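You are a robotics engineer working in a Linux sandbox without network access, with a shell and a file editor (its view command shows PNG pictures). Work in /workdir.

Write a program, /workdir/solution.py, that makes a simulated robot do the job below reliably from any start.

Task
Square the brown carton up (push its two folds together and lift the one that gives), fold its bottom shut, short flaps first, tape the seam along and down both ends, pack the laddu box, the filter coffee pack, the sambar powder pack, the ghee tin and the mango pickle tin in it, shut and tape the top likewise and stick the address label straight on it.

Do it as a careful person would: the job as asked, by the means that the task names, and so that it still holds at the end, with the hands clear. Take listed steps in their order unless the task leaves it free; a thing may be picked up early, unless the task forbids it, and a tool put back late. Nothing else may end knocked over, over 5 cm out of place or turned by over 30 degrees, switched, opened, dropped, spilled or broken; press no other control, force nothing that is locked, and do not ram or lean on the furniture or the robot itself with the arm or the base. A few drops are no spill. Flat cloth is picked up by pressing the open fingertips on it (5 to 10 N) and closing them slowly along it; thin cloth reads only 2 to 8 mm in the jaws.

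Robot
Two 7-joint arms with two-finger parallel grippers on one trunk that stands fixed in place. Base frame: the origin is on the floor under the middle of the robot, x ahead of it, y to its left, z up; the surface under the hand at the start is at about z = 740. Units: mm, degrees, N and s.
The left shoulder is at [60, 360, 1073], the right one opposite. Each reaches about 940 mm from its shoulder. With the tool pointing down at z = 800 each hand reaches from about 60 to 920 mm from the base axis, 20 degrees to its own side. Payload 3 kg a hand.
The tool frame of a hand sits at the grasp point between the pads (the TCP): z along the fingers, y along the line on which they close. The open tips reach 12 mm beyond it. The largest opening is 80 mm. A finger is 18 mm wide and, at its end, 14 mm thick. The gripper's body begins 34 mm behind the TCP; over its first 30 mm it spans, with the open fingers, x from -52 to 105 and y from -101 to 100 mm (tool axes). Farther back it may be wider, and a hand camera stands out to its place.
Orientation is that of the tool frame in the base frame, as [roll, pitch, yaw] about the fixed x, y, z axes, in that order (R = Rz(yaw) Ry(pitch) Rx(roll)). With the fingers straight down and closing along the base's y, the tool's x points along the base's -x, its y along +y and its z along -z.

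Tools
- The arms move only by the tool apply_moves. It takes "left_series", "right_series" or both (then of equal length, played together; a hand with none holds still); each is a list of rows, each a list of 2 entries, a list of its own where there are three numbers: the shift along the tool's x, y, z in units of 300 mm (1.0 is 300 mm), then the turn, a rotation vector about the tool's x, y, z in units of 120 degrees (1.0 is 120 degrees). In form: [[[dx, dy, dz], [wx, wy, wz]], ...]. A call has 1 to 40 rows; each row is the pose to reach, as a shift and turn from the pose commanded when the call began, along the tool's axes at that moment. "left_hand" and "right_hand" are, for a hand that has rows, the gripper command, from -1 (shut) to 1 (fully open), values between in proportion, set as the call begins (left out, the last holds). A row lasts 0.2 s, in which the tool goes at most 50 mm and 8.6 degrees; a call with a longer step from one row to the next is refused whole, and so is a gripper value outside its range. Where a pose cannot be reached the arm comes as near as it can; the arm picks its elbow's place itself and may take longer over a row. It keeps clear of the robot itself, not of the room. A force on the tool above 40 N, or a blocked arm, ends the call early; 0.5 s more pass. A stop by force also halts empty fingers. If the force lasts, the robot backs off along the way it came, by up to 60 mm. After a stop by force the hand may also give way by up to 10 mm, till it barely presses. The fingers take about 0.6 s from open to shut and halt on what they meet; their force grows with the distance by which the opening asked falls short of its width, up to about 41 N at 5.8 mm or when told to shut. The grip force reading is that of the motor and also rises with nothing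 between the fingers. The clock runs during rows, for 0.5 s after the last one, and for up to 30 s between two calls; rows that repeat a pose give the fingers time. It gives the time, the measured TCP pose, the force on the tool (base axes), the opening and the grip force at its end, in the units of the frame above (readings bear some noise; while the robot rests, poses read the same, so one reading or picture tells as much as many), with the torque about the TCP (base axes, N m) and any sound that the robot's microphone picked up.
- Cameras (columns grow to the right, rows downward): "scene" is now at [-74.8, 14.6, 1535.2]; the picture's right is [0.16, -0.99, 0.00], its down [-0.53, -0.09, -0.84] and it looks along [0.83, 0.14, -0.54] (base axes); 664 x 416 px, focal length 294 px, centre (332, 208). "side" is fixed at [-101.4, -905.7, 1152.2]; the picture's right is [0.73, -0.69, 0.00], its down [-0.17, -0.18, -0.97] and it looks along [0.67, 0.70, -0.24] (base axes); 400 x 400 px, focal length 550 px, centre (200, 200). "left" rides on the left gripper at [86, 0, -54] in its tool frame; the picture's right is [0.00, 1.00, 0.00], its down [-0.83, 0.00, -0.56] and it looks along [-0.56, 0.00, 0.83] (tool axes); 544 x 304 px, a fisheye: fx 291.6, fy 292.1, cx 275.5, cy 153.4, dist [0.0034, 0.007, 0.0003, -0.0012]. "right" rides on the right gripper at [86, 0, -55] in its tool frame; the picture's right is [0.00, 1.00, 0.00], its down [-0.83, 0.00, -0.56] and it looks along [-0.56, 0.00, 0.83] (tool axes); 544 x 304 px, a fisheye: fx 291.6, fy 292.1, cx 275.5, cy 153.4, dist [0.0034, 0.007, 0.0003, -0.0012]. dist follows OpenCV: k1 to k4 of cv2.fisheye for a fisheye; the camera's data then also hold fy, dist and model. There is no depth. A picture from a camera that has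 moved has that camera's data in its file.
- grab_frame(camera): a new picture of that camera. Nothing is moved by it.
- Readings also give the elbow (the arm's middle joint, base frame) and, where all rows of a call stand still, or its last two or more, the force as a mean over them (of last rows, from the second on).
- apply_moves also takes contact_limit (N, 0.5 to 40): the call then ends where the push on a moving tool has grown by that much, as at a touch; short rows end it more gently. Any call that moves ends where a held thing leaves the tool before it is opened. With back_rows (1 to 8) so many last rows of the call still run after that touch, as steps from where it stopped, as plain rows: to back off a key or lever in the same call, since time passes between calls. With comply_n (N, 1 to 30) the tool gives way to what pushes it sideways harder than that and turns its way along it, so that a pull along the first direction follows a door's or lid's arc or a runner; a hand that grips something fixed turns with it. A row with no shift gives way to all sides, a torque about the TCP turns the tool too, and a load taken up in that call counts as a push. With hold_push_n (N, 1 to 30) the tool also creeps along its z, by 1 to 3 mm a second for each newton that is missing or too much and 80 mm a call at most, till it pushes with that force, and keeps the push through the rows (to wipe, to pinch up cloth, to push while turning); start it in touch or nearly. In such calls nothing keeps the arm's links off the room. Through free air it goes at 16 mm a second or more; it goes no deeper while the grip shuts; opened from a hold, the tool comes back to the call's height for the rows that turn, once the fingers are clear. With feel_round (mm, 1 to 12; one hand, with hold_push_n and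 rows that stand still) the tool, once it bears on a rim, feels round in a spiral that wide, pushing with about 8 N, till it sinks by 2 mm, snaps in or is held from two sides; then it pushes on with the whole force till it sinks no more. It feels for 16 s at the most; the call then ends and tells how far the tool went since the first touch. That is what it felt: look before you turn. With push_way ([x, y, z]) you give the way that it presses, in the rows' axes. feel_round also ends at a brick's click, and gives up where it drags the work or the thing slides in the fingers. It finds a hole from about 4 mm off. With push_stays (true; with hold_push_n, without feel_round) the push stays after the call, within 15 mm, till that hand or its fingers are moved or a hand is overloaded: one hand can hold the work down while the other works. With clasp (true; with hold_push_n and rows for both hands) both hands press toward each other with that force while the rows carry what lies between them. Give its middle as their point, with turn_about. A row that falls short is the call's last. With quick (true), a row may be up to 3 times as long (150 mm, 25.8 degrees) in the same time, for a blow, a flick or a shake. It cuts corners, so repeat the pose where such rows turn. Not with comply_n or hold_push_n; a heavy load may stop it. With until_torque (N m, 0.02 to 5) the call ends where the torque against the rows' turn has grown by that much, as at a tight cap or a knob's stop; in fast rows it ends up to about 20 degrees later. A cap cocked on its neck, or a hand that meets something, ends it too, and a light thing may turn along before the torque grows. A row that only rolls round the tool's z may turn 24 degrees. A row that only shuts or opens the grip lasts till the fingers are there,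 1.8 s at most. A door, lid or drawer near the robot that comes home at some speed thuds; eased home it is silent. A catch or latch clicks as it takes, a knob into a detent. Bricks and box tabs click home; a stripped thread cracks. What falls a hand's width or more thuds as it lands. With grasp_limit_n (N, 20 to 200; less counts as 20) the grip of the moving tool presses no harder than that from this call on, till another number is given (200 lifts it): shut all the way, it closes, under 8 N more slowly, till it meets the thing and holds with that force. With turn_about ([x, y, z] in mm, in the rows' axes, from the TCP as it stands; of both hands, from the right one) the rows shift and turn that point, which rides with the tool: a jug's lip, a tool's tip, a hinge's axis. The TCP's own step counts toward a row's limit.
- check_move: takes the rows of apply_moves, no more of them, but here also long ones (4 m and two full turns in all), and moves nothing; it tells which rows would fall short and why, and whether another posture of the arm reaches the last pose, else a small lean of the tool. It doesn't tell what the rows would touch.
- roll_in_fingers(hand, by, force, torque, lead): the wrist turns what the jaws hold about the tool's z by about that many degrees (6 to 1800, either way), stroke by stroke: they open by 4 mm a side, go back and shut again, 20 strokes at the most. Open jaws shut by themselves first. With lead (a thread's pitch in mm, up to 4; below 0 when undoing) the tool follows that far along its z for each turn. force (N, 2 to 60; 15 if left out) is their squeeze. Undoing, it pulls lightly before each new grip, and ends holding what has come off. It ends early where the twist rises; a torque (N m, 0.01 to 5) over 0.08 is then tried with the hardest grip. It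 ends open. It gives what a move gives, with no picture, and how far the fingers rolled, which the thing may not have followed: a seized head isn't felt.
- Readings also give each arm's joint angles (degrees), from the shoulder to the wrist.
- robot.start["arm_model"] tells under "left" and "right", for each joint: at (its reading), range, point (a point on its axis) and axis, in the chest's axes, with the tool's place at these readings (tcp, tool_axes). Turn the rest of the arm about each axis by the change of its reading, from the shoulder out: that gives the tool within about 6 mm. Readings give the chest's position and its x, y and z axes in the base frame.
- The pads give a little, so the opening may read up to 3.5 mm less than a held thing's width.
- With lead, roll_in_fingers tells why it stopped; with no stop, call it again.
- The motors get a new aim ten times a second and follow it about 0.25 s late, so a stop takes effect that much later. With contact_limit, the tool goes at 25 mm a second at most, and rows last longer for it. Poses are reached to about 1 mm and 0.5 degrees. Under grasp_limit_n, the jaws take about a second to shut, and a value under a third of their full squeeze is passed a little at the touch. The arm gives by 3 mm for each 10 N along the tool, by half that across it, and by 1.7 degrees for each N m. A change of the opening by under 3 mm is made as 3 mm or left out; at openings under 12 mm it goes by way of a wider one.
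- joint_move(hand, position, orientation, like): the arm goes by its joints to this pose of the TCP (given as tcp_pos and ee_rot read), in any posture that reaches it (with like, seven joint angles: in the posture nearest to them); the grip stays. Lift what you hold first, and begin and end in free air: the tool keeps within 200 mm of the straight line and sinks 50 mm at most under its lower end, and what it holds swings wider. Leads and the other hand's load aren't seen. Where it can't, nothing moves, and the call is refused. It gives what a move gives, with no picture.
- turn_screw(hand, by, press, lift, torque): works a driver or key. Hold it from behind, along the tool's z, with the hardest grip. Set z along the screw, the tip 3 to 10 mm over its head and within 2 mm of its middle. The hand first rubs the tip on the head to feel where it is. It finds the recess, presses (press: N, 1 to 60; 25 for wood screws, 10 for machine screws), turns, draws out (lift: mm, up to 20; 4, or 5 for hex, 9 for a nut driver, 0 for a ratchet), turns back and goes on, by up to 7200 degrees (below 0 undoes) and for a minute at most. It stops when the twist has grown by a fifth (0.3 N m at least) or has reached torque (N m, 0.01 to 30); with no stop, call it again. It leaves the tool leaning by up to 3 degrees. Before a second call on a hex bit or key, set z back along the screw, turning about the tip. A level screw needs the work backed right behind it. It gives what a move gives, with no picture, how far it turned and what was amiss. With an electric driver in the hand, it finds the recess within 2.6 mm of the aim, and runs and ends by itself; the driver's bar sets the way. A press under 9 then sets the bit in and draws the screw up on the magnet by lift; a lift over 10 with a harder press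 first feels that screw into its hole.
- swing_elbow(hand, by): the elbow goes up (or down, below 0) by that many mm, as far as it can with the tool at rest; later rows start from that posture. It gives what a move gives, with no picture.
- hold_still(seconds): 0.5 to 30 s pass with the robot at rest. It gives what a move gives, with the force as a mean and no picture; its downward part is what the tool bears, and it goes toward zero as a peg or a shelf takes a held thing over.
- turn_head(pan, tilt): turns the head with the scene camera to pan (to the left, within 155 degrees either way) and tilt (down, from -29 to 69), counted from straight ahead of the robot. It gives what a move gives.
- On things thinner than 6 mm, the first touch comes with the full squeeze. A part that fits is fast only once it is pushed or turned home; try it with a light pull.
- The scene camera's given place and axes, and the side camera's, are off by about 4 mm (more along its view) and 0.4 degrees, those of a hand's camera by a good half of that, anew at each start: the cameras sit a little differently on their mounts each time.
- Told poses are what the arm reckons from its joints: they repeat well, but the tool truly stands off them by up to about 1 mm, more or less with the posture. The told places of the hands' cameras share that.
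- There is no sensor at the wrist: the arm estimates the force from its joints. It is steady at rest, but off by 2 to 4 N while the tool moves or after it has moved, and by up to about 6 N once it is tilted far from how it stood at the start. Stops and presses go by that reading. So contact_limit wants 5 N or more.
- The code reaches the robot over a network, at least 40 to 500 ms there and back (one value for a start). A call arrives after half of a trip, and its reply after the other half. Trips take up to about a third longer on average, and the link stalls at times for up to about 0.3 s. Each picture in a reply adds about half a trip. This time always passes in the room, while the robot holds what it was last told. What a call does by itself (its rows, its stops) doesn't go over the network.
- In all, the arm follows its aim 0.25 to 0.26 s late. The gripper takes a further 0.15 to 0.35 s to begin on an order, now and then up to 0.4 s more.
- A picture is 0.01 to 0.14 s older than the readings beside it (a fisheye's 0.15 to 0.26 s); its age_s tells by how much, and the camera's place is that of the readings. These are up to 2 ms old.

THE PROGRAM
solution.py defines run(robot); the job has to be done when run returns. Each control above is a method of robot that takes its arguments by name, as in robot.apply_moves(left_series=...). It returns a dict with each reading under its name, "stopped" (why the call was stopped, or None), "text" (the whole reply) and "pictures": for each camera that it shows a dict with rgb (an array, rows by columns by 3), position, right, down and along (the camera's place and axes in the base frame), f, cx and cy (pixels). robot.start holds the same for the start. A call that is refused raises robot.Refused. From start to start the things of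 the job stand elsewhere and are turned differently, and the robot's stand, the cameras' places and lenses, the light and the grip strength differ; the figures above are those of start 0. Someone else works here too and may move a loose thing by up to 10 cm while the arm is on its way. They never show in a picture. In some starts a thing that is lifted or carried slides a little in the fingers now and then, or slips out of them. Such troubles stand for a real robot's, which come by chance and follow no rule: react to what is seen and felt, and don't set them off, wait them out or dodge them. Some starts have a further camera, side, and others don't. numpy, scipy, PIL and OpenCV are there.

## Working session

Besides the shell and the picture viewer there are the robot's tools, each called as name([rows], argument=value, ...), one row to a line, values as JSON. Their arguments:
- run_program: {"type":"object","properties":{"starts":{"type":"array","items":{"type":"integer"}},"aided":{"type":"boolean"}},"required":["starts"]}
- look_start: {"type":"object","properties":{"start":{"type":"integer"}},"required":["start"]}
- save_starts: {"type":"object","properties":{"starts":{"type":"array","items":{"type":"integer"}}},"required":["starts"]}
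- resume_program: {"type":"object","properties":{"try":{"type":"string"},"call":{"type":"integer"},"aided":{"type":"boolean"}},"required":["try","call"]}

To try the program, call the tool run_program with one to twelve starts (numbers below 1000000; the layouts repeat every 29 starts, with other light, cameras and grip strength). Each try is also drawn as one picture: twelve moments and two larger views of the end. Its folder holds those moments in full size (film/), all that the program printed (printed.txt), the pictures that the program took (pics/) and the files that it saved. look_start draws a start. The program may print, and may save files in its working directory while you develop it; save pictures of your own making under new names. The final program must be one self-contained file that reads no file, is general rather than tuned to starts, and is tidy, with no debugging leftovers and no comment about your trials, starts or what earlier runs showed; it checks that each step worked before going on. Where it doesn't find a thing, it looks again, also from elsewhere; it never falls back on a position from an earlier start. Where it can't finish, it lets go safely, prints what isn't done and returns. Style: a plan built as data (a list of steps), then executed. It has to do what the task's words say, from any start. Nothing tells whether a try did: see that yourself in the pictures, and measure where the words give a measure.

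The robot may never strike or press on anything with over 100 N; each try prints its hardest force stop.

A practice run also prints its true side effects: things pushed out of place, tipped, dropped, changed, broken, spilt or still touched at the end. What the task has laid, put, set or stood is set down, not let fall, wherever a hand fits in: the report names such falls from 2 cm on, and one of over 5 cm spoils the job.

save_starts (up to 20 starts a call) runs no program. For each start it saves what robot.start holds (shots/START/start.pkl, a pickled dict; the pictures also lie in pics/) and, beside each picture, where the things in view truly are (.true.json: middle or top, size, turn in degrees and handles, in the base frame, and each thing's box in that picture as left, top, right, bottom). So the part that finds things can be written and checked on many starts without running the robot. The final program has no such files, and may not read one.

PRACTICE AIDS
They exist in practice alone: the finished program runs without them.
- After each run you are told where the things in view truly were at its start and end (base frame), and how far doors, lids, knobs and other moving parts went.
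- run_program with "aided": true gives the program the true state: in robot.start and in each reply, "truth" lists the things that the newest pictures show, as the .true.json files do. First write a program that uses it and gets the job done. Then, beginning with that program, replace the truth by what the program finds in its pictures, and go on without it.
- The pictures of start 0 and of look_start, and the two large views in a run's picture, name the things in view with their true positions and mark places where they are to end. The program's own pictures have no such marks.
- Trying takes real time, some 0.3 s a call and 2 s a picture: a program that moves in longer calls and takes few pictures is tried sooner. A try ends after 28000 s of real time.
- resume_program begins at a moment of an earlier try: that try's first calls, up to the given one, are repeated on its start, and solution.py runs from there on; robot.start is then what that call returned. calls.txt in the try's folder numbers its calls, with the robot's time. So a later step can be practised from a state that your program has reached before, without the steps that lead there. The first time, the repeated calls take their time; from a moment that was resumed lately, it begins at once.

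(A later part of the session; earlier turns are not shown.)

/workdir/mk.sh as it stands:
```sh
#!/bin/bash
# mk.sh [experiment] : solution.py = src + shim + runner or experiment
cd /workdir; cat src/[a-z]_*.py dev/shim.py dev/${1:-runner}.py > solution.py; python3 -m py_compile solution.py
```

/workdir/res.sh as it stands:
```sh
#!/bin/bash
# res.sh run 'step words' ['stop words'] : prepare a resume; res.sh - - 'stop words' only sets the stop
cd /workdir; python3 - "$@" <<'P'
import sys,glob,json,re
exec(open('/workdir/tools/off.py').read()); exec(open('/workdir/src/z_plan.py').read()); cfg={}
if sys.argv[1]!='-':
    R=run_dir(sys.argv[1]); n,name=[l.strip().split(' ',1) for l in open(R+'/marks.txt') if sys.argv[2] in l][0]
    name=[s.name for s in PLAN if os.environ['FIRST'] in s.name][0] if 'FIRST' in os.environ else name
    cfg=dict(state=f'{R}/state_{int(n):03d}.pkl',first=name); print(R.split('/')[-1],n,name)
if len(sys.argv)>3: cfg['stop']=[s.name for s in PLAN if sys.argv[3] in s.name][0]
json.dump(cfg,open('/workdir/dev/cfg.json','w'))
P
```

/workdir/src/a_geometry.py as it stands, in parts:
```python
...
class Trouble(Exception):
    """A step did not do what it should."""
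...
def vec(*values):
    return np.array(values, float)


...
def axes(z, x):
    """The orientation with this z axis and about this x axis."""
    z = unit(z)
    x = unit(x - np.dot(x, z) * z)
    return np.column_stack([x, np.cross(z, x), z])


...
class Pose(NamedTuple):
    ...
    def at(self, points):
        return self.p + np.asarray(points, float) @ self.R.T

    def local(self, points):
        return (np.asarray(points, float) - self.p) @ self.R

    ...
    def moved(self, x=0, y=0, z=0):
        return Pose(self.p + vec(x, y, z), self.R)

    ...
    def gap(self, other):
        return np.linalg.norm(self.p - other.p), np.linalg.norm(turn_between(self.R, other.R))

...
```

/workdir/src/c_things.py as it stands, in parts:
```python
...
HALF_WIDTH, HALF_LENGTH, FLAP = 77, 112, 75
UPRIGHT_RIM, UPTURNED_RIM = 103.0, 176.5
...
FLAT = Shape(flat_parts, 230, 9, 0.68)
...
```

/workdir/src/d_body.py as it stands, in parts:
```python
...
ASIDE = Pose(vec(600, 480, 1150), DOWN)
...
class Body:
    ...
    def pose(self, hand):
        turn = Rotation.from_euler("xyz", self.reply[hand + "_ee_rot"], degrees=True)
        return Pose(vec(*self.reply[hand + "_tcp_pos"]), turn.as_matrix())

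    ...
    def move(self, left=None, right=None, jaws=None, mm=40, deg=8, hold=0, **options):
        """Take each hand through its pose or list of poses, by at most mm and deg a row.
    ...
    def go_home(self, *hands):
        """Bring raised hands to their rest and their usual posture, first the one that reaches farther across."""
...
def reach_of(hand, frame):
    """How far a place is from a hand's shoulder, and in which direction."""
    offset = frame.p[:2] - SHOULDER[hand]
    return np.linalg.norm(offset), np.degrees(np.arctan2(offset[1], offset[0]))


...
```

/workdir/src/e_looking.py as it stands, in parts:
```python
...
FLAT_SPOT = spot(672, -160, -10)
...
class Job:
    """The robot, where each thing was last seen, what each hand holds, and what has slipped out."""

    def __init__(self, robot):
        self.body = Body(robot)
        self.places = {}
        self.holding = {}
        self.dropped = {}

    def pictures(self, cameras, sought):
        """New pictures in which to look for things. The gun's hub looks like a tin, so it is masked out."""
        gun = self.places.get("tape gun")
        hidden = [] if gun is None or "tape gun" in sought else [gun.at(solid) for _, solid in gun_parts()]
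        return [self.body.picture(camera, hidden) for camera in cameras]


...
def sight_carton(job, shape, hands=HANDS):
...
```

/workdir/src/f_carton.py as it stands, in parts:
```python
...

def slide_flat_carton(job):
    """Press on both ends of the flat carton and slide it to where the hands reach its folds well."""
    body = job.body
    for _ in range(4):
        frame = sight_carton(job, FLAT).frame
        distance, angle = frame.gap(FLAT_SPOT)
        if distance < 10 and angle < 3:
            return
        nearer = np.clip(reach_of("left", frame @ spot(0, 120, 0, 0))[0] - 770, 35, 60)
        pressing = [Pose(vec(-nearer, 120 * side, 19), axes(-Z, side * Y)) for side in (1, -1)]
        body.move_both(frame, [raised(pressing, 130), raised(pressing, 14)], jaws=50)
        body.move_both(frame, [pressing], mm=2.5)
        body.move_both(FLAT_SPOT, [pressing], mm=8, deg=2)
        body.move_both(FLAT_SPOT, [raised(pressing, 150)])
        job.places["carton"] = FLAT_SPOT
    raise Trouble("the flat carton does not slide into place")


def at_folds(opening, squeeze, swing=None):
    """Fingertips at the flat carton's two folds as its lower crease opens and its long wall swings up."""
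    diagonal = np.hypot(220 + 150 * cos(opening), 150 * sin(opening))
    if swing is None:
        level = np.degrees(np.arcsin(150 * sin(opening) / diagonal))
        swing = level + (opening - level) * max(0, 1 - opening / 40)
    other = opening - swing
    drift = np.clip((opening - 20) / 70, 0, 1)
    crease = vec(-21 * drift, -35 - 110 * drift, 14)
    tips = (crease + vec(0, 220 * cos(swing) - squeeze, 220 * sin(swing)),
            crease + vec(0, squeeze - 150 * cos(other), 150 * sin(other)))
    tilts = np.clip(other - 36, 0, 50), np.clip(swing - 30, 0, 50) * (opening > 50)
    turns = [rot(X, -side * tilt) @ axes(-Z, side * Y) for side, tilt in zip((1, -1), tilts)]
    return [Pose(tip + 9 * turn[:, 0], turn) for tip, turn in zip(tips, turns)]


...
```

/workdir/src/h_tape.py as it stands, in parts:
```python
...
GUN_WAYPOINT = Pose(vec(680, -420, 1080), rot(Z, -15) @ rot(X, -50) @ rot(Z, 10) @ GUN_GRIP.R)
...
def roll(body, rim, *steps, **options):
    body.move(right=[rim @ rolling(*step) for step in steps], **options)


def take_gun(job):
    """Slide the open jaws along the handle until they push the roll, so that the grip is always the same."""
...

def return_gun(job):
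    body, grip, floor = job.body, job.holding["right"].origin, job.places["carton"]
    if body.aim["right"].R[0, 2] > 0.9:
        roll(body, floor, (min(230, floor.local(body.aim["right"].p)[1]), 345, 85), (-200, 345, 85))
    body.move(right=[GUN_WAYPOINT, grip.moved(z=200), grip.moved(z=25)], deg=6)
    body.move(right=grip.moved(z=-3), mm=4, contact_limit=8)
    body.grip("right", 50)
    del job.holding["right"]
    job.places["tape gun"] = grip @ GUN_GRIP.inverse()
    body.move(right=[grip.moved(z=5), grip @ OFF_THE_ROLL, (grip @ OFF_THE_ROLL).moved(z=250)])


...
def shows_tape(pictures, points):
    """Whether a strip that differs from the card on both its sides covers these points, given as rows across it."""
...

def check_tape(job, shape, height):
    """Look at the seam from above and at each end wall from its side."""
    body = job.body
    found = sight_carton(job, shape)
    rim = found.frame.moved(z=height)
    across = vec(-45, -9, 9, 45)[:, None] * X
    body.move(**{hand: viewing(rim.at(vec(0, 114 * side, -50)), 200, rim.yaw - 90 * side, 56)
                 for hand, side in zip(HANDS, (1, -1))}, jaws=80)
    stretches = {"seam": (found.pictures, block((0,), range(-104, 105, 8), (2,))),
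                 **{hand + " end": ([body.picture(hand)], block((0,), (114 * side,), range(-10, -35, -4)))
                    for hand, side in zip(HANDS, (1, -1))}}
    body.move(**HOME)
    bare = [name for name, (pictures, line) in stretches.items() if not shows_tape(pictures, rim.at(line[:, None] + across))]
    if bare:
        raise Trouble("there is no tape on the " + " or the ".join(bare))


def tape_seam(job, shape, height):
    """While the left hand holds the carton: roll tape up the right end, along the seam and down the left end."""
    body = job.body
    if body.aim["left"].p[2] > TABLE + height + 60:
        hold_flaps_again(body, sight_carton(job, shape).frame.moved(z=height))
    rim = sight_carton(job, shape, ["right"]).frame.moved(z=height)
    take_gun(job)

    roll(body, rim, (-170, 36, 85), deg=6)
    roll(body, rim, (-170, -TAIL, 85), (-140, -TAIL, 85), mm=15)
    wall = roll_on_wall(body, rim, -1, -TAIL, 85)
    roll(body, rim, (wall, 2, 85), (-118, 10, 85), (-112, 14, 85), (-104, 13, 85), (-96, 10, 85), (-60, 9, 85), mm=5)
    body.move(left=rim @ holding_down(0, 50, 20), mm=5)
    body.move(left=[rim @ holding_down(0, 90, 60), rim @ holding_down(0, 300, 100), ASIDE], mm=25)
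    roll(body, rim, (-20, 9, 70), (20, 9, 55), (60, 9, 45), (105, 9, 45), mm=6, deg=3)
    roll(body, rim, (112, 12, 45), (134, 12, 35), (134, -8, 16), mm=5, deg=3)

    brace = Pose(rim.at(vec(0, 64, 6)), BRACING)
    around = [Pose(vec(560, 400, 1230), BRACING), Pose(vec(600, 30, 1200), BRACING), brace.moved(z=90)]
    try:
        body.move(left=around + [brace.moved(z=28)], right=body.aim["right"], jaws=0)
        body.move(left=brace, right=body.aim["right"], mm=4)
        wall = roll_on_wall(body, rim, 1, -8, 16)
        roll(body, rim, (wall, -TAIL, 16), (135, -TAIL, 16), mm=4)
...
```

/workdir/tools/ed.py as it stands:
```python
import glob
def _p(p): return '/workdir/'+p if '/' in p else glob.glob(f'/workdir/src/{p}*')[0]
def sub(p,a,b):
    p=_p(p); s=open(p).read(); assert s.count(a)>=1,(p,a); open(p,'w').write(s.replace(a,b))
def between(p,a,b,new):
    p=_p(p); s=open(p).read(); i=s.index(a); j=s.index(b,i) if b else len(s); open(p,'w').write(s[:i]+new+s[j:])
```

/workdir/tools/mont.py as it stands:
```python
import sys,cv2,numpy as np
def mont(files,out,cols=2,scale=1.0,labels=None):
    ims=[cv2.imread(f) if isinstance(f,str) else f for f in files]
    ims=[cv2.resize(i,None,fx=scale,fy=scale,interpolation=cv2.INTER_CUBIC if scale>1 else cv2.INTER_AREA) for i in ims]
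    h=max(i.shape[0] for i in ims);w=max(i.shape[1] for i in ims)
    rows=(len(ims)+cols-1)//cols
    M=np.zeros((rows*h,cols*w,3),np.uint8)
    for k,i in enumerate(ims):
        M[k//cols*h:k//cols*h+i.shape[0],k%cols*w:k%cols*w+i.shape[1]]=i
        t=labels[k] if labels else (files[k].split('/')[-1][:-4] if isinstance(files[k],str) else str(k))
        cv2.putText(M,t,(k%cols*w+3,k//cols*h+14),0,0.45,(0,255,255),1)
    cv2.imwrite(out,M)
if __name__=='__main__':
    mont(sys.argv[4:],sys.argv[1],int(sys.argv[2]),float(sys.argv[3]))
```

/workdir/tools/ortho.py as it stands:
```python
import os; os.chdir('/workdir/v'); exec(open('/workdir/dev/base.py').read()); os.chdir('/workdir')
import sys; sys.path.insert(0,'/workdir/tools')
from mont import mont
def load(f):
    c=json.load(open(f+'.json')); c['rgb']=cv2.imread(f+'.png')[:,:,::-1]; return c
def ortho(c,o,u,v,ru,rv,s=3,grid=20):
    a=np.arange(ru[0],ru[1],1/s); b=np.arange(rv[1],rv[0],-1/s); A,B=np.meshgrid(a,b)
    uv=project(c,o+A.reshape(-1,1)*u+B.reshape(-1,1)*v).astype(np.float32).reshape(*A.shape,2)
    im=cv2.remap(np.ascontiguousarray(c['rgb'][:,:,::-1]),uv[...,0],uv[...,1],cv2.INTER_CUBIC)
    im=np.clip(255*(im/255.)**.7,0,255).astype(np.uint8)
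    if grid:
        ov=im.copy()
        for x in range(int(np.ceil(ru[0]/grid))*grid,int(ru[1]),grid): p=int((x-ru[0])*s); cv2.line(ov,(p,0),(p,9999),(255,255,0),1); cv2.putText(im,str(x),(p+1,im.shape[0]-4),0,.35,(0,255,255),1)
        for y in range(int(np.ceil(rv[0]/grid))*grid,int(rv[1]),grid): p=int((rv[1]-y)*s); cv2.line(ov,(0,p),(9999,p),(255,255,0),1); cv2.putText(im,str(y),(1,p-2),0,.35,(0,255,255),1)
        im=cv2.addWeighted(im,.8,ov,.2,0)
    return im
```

```bash
cd /workdir && cat tools/off.py; cat tools/k.py | head -60; ls runs | tail -50 | tr '\n' ' '; df -h /workdir | tail -1
```

```text
import sys,glob,json,pickle,time,os
sys.path.insert(0,'/workdir/tools')
from mont import mont
for f in sorted(glob.glob('/workdir/src/[a-y]_*.py')): exec(compile(open(f).read(),f,'exec'))
np.set_printoptions(precision=1,suppress=True,linewidth=200)
def ii(a): return '['+','.join(str(int(round(x))) for x in a)+']'
def raw(f):
    c=json.load(open(f+'.json')); c['rgb']=cv2.imread(f+'.png')[:,:,::-1]; return c
CAM=Pose(vec(86,0,-54.5),np.column_stack([Y,vec(-.826,0,-.5635),vec(-.5635,0,.826)]))
def load(f,w=80,grey=None):
    c=raw(f); hid=[]
    if c.get('model')=='fisheye':
        T=Pose(np.array(c['position']),np.array([c['right'],c['down'],c['along']]).T)@CAM.inverse()
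        hid=[T.at(np.vstack([block((-13,13),(s*(w/2-3),s*(w/2+18)),(-9,15)),block((-15,15),(s*(w/2+3),s*(w/2+32)),(-34,))])) for s in (1,-1)]
    return Picture(c,hid,grey)
def truth(n):
    T={}
    for f in glob.glob(f'/workdir/shots/{n}/pics/*.true.json'):
        d=json.load(open(f))
        for t in (d if isinstance(d,list) else d['things']): T[t['name']]=t
    return T
def draw(pic,shape,s,step=1.0,margin=30):
    v=Overhead(pic,s.frame.at(vec(0,0,shape.height)),shape.reach+margin,step)
    im=cv2.cvtColor(v.hsv,cv2.COLOR_HSV2BGR); im=np.clip(im*80,0,255).astype(np.uint8); im[~v.seen]//=3
    parts=shape.parts(*(s.joints or shape.joints))
    for col in {c for c,_ in parts}:
        m=v.outline([s.frame.at(p) for c,p in parts if c==col]); cv2.drawContours(im,cv2.findContours(m,cv2.RETR_LIST,1)[0],-1,(255,255,0),1)
    return im
def run_dir(n=None):
    if n is None: return sorted(glob.glob('/workdir/runs/*'))[-1]
    a,_,b=str(n).partition(':'); return sorted(glob.glob(f'/workdir/runs/{int(a):03d}_start'+(b or '*')))[-1]
def rpic(R,n):
    f=glob.glob(f'{R}/p{n:03d}_*.json')[0][:-5]; c=json.load(open(f+'.json'))
    return load(f,c['w'],np.array(c['grey'],np.float32) if c['grey'] else None)
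def rtruth(R,n): return {t['name']:t for t in json.load(open(f'{R}/truth_{n:03d}.json'))}
exec(open('/workdir/tools/ortho.py').read())
import pickle
st=pickle.load(open('/workdir/shots/19/start.pkl','rb'))
ARM={h:Arm(st,h) for h in('left','right')}
def follow(h,poses,q=None,show=True):
    a=ARM[h]; q=a.at if q is None else q; cur=a.fk(q)[:2]; worst=0
    for P in poses:
        k=int(max(np.linalg.norm(P[0]-cur[0])/40,ang(P[1],cur[1])/10))+1; w=0
        for j in range(k):
            q,e=a.ik(lerp(cur,P,(j+1)/k),q,14); w=max(w,e)
        q,e=a.ik(P,q,30)
        cur=P; worst=max(worst,e)
        if show: print(h,ii(P[0]),'z',np.round(P[1][:,2],2).tolist(),'q',ii(q),f'e={e:.0f} way={w:.0f}')
    return q,worst
def allsol(h,P,n=30):
    a=ARM[h]; rng=np.random.default_rng(0); out=[]
    for i in range(n):
        q,e=a.ik(P,rng.uniform(a.lim[:,0]*.6,a.lim[:,1]*.8),60)
        if e<2 and not any(np.abs(q-o).max()<15 for o in out): out.append(q)
    return [ii(q) for q in out]
072_start9 073_start12 073_start9 074_start31 074_start35 074_start36 074_start37 074_start39 074_start40 074_start43 074_start9 075_start30 075_start32 075_start33 075_start34 075_start35 075_start39 075_start40 075_start42 075_start43 075_start44 076_start32 077_start35 078_start33 079_start29 079_start30 079_start36 079_start38 079_start41 079_start60 079_start61 079_start62 079_start66 079_start71 080_start29 081_start29 082_start29 083_start29 084_start29 085_start29 085_start32 085_start34 085_start35 085_start60 086_start61 087_start61 088_start41 089_start62 089_start71 090_start71 /dev/vda        252G  3.8G   78G   5% /
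```

```bash
cd /workdir && cat > /tmp/e.py <<'E'
exec(open('/workdir/tools/ed.py').read())
between('f_carton','def slide_flat_carton','def at_folds','''def slide_flat_carton(job):
    """Press on the flat carton and slide it to where both hands reach its folds well."""
    body = job.body

    def press(frame, *heights, **options):
        body.move(**{hand: [frame @ pose.moved(z=z) for z in heights] for hand, pose in pressing.items()}, **options)

    for _ in range(4):
        frame = sight_carton(job, FLAT).frame
        distance, angle = frame.gap(FLAT_SPOT)
        if distance < 10 and angle < 3:
            return
        pressing = {"left": Pose(vec(-35, 155, 19), axes(-Z, Y)), "right": Pose(vec(-35, -120, 19), axes(-Z, -Y))}
        if reach_of("left", frame @ pressing["left"])[0] > 785:
            pressing = {"right": pressing["right"].moved(y=120)}
            body.move(left=ASIDE)
        press(frame, 130, 14, jaws=50)
        press(frame, 0, mm=2.5)
        press(FLAT_SPOT, 0, mm=8, deg=2)
        press(FLAT_SPOT, 150)
        job.places["carton"] = FLAT_SPOT
    raise Trouble("the flat carton does not slide into place")


''')
sub('e_looking','''    """The robot, where each thing was last seen, what each hand holds, and what has slipped out."""''','''    """The robot, where each thing was last seen, what each hand holds, what has slipped out and what is taped."""''')
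sub('e_looking','''        self.dropped = {}
''','''        self.dropped = {}
        self.taped = set()
''')
between('h_tape','def return_gun','    body.move(right=[GUN_WAYPOINT','''def return_gun(job, clearance=UPTURNED_RIM + FLAP + 30):
    body, grip, floor = job.body, job.holding["right"].origin, job.places["carton"]
    if body.aim["right"].R[0, 2] > 0.9:
        roll(body, floor, (min(230, floor.local(body.aim["right"].p)[1]), clearance, 85), (-190, clearance, 85))
''')
sub('h_tape','def tape_seam(job, shape, height):','def lay_tape(job, shape, height):')
between('h_tape','''    return_gun(job)
    body.go_home()
    check_tape''',None,'''

def tape_seam(job, shape, height):
    """Tape the seam unless that is done, see that the gun is back at its place, and check the tape."""
    if height not in job.taped:
        lay_tape(job, shape, height)
        job.taped.add(height)
    if "tape gun" in job.dropped:
        take_gun(job)
    if job.holding:
        return_gun(job, height + 45)
    job.body.go_home()
    if bare := bare_stretches(job, shape, height):
        job.taped.remove(height)
        raise Trouble("there is no tape on the " + " or the ".join(bare))
''')
sub('h_tape','def check_tape(job, shape, height):','def bare_stretches(job, shape, height):')
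between('h_tape','    bare = [name for name','def lay_tape','''    return [name for name, (pictures, line) in stretches.items() if not shows_tape(pictures, rim.at(line[:, None] + across))]


''')
E
python3 /tmp/e.py && ./res.sh - && ./mk.sh && sed -n '/def return_gun/,/def roll_on_wall/p;/def bare_st/,$p' src/h_tape.py | head -90; ls runs/079_start29/*.png runs/079_start60/*.png | tail -40 | tr '\n' ' '
```

```text
def return_gun(job, clearance=UPTURNED_RIM + FLAP + 30):
    body, grip, floor = job.body, job.holding["right"].origin, job.places["carton"]
    if body.aim["right"].R[0, 2] > 0.9:
        roll(body, floor, (min(230, floor.local(body.aim["right"].p)[1]), clearance, 85), (-190, clearance, 85))
    body.move(right=[GUN_WAYPOINT, grip.moved(z=200), grip.moved(z=25)], deg=6)
    body.move(right=grip.moved(z=-3), mm=4, contact_limit=8)
    body.grip("right", 50)
    del job.holding["right"]
    job.places["tape gun"] = grip @ GUN_GRIP.inverse()
    body.move(right=[grip.moved(z=5), grip @ OFF_THE_ROLL, (grip @ OFF_THE_ROLL).moved(z=250)])


def roll_on_wall(body, rim, side, start, pitch):
def bare_stretches(job, shape, height):
    """Look at the seam from above and at each end wall from its side."""
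    body = job.body
    found = sight_carton(job, shape)
    rim = found.frame.moved(z=height)
    across = vec(-45, -9, 9, 45)[:, None] * X
    body.move(**{hand: viewing(rim.at(vec(0, 114 * side, -50)), 200, rim.yaw - 90 * side, 56)
                 for hand, side in zip(HANDS, (1, -1))}, jaws=80)
    stretches = {"seam": (found.pictures, block((0,), range(-104, 105, 8), (2,))),
                 **{hand + " end": ([body.picture(hand)], block((0,), (114 * side,), range(-10, -35, -4)))
                    for hand, side in zip(HANDS, (1, -1))}}
    body.move(**HOME)
    return [name for name, (pictures, line) in stretches.items() if not shows_tape(pictures, rim.at(line[:, None] + across))]


def lay_tape(job, shape, height):
    """While the left hand holds the carton: roll tape up the right end, along the seam and down the left end."""
    body = job.body
    if body.aim["left"].p[2] > TABLE + height + 60:
        hold_flaps_again(body, sight_carton(job, shape).frame.moved(z=height))
    rim = sight_carton(job, shape, ["right"]).frame.moved(z=height)
    take_gun(job)

    roll(body, rim, (-170, 36, 85), deg=6)
    roll(body, rim, (-170, -TAIL, 85), (-140, -TAIL, 85), mm=15)
    wall = roll_on_wall(body, rim, -1, -TAIL, 85)
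    roll(body, rim, (wall, 2, 85), (-118, 10, 85), (-112, 14, 85), (-104, 13, 85), (-96, 10, 85), (-60, 9, 85), mm=5)
    body.move(left=rim @ holding_down(0, 50, 20), mm=5)
    body.move(left=[rim @ holding_down(0, 90, 60), rim @ holding_down(0, 300, 100), ASIDE], mm=25)
    roll(body, rim, (-20, 9, 70), (20, 9, 55), (60, 9, 45), (105, 9, 45), mm=6, deg=3)
    roll(body, rim, (112, 12, 45), (134, 12, 35), (134, -8, 16), mm=5, deg=3)

    brace = Pose(rim.at(vec(0, 64, 6)), BRACING)
    around = [Pose(vec(560, 400, 1230), BRACING), Pose(vec(600, 30, 1200), BRACING), brace.moved(z=90)]
    try:
        body.move(left=around + [brace.moved(z=28)], right=body.aim["right"], jaws=0)
        body.move(left=brace, right=body.aim["right"], mm=4)
        wall = roll_on_wall(body, rim, 1, -8, 16)
        roll(body, rim, (wall, -TAIL, 16), (135, -TAIL, 16), mm=4)
    finally:
        body.move(left=around[::-1])

    roll(body, rim, *[(y, -TAIL, pitch) for y, pitch in ((140, 40), (150, 55), (165, 70), (180, 85), (230, 85))], mm=10)


def tape_seam(job, shape, height):
    """Tape the seam unless that is done, see that the gun is back at its place, and check the tape."""
    if height not in job.taped:
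        lay_tape(job, shape, height)
        job.taped.add(height)
    if "tape gun" in job.dropped:
        take_gun(job)
    if job.holding:
        return_gun(job, height + 45)
    job.body.go_home()
    if bare := bare_stretches(job, shape, height):
        job.taped.remove(height)
        raise Trouble("there is no tape on the " + " or the ".join(bare))
runs/079_start60/p012_left.png runs/079_start60/p013_right.png runs/079_start60/p019_left.png runs/079_start60/p020_right.png runs/079_start60/p032_left.png runs/079_start60/p033_right.png runs/079_start60/p035_left.png runs/079_start60/p036_right.png runs/079_start60/p048_left.png runs/079_start60/p049_right.png runs/079_start60/p051_left.png runs/079_start60/p052_right.png runs/079_start60/p080_right.png runs/079_start60/p082_right.png runs/079_start60/p087_right.png runs/079_start60/p109_scene.png runs/079_start60/p110_side.png runs/079_start60/p117_left.png runs/079_start60/p118_right.png runs/079_start60/p122_right.png runs/079_start60/p124_right.png runs/079_start60/p125_scene.png runs/079_start60/p126_side.png runs/079_start60/p136_left.png runs/079_start60/p137_right.png runs/079_start60/p139_left.png runs/079_start60/p140_right.png runs/079_start60/p142_left.png runs/079_start60/p143_right.png runs/079_start60/p144_scene.png runs/079_start60/p145_scene.png runs/079_start60/p146_side.png runs/079_start60/p152_left.png runs/079_start60/p153_right.png runs/079_start60/p157_right.png runs/079_start60/p159_right.png runs/079_start60/p160_scene.png runs/079_start60/p161_side.png runs/079_start60/p168_scene.png runs/079_start60/p169_side.png 
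```

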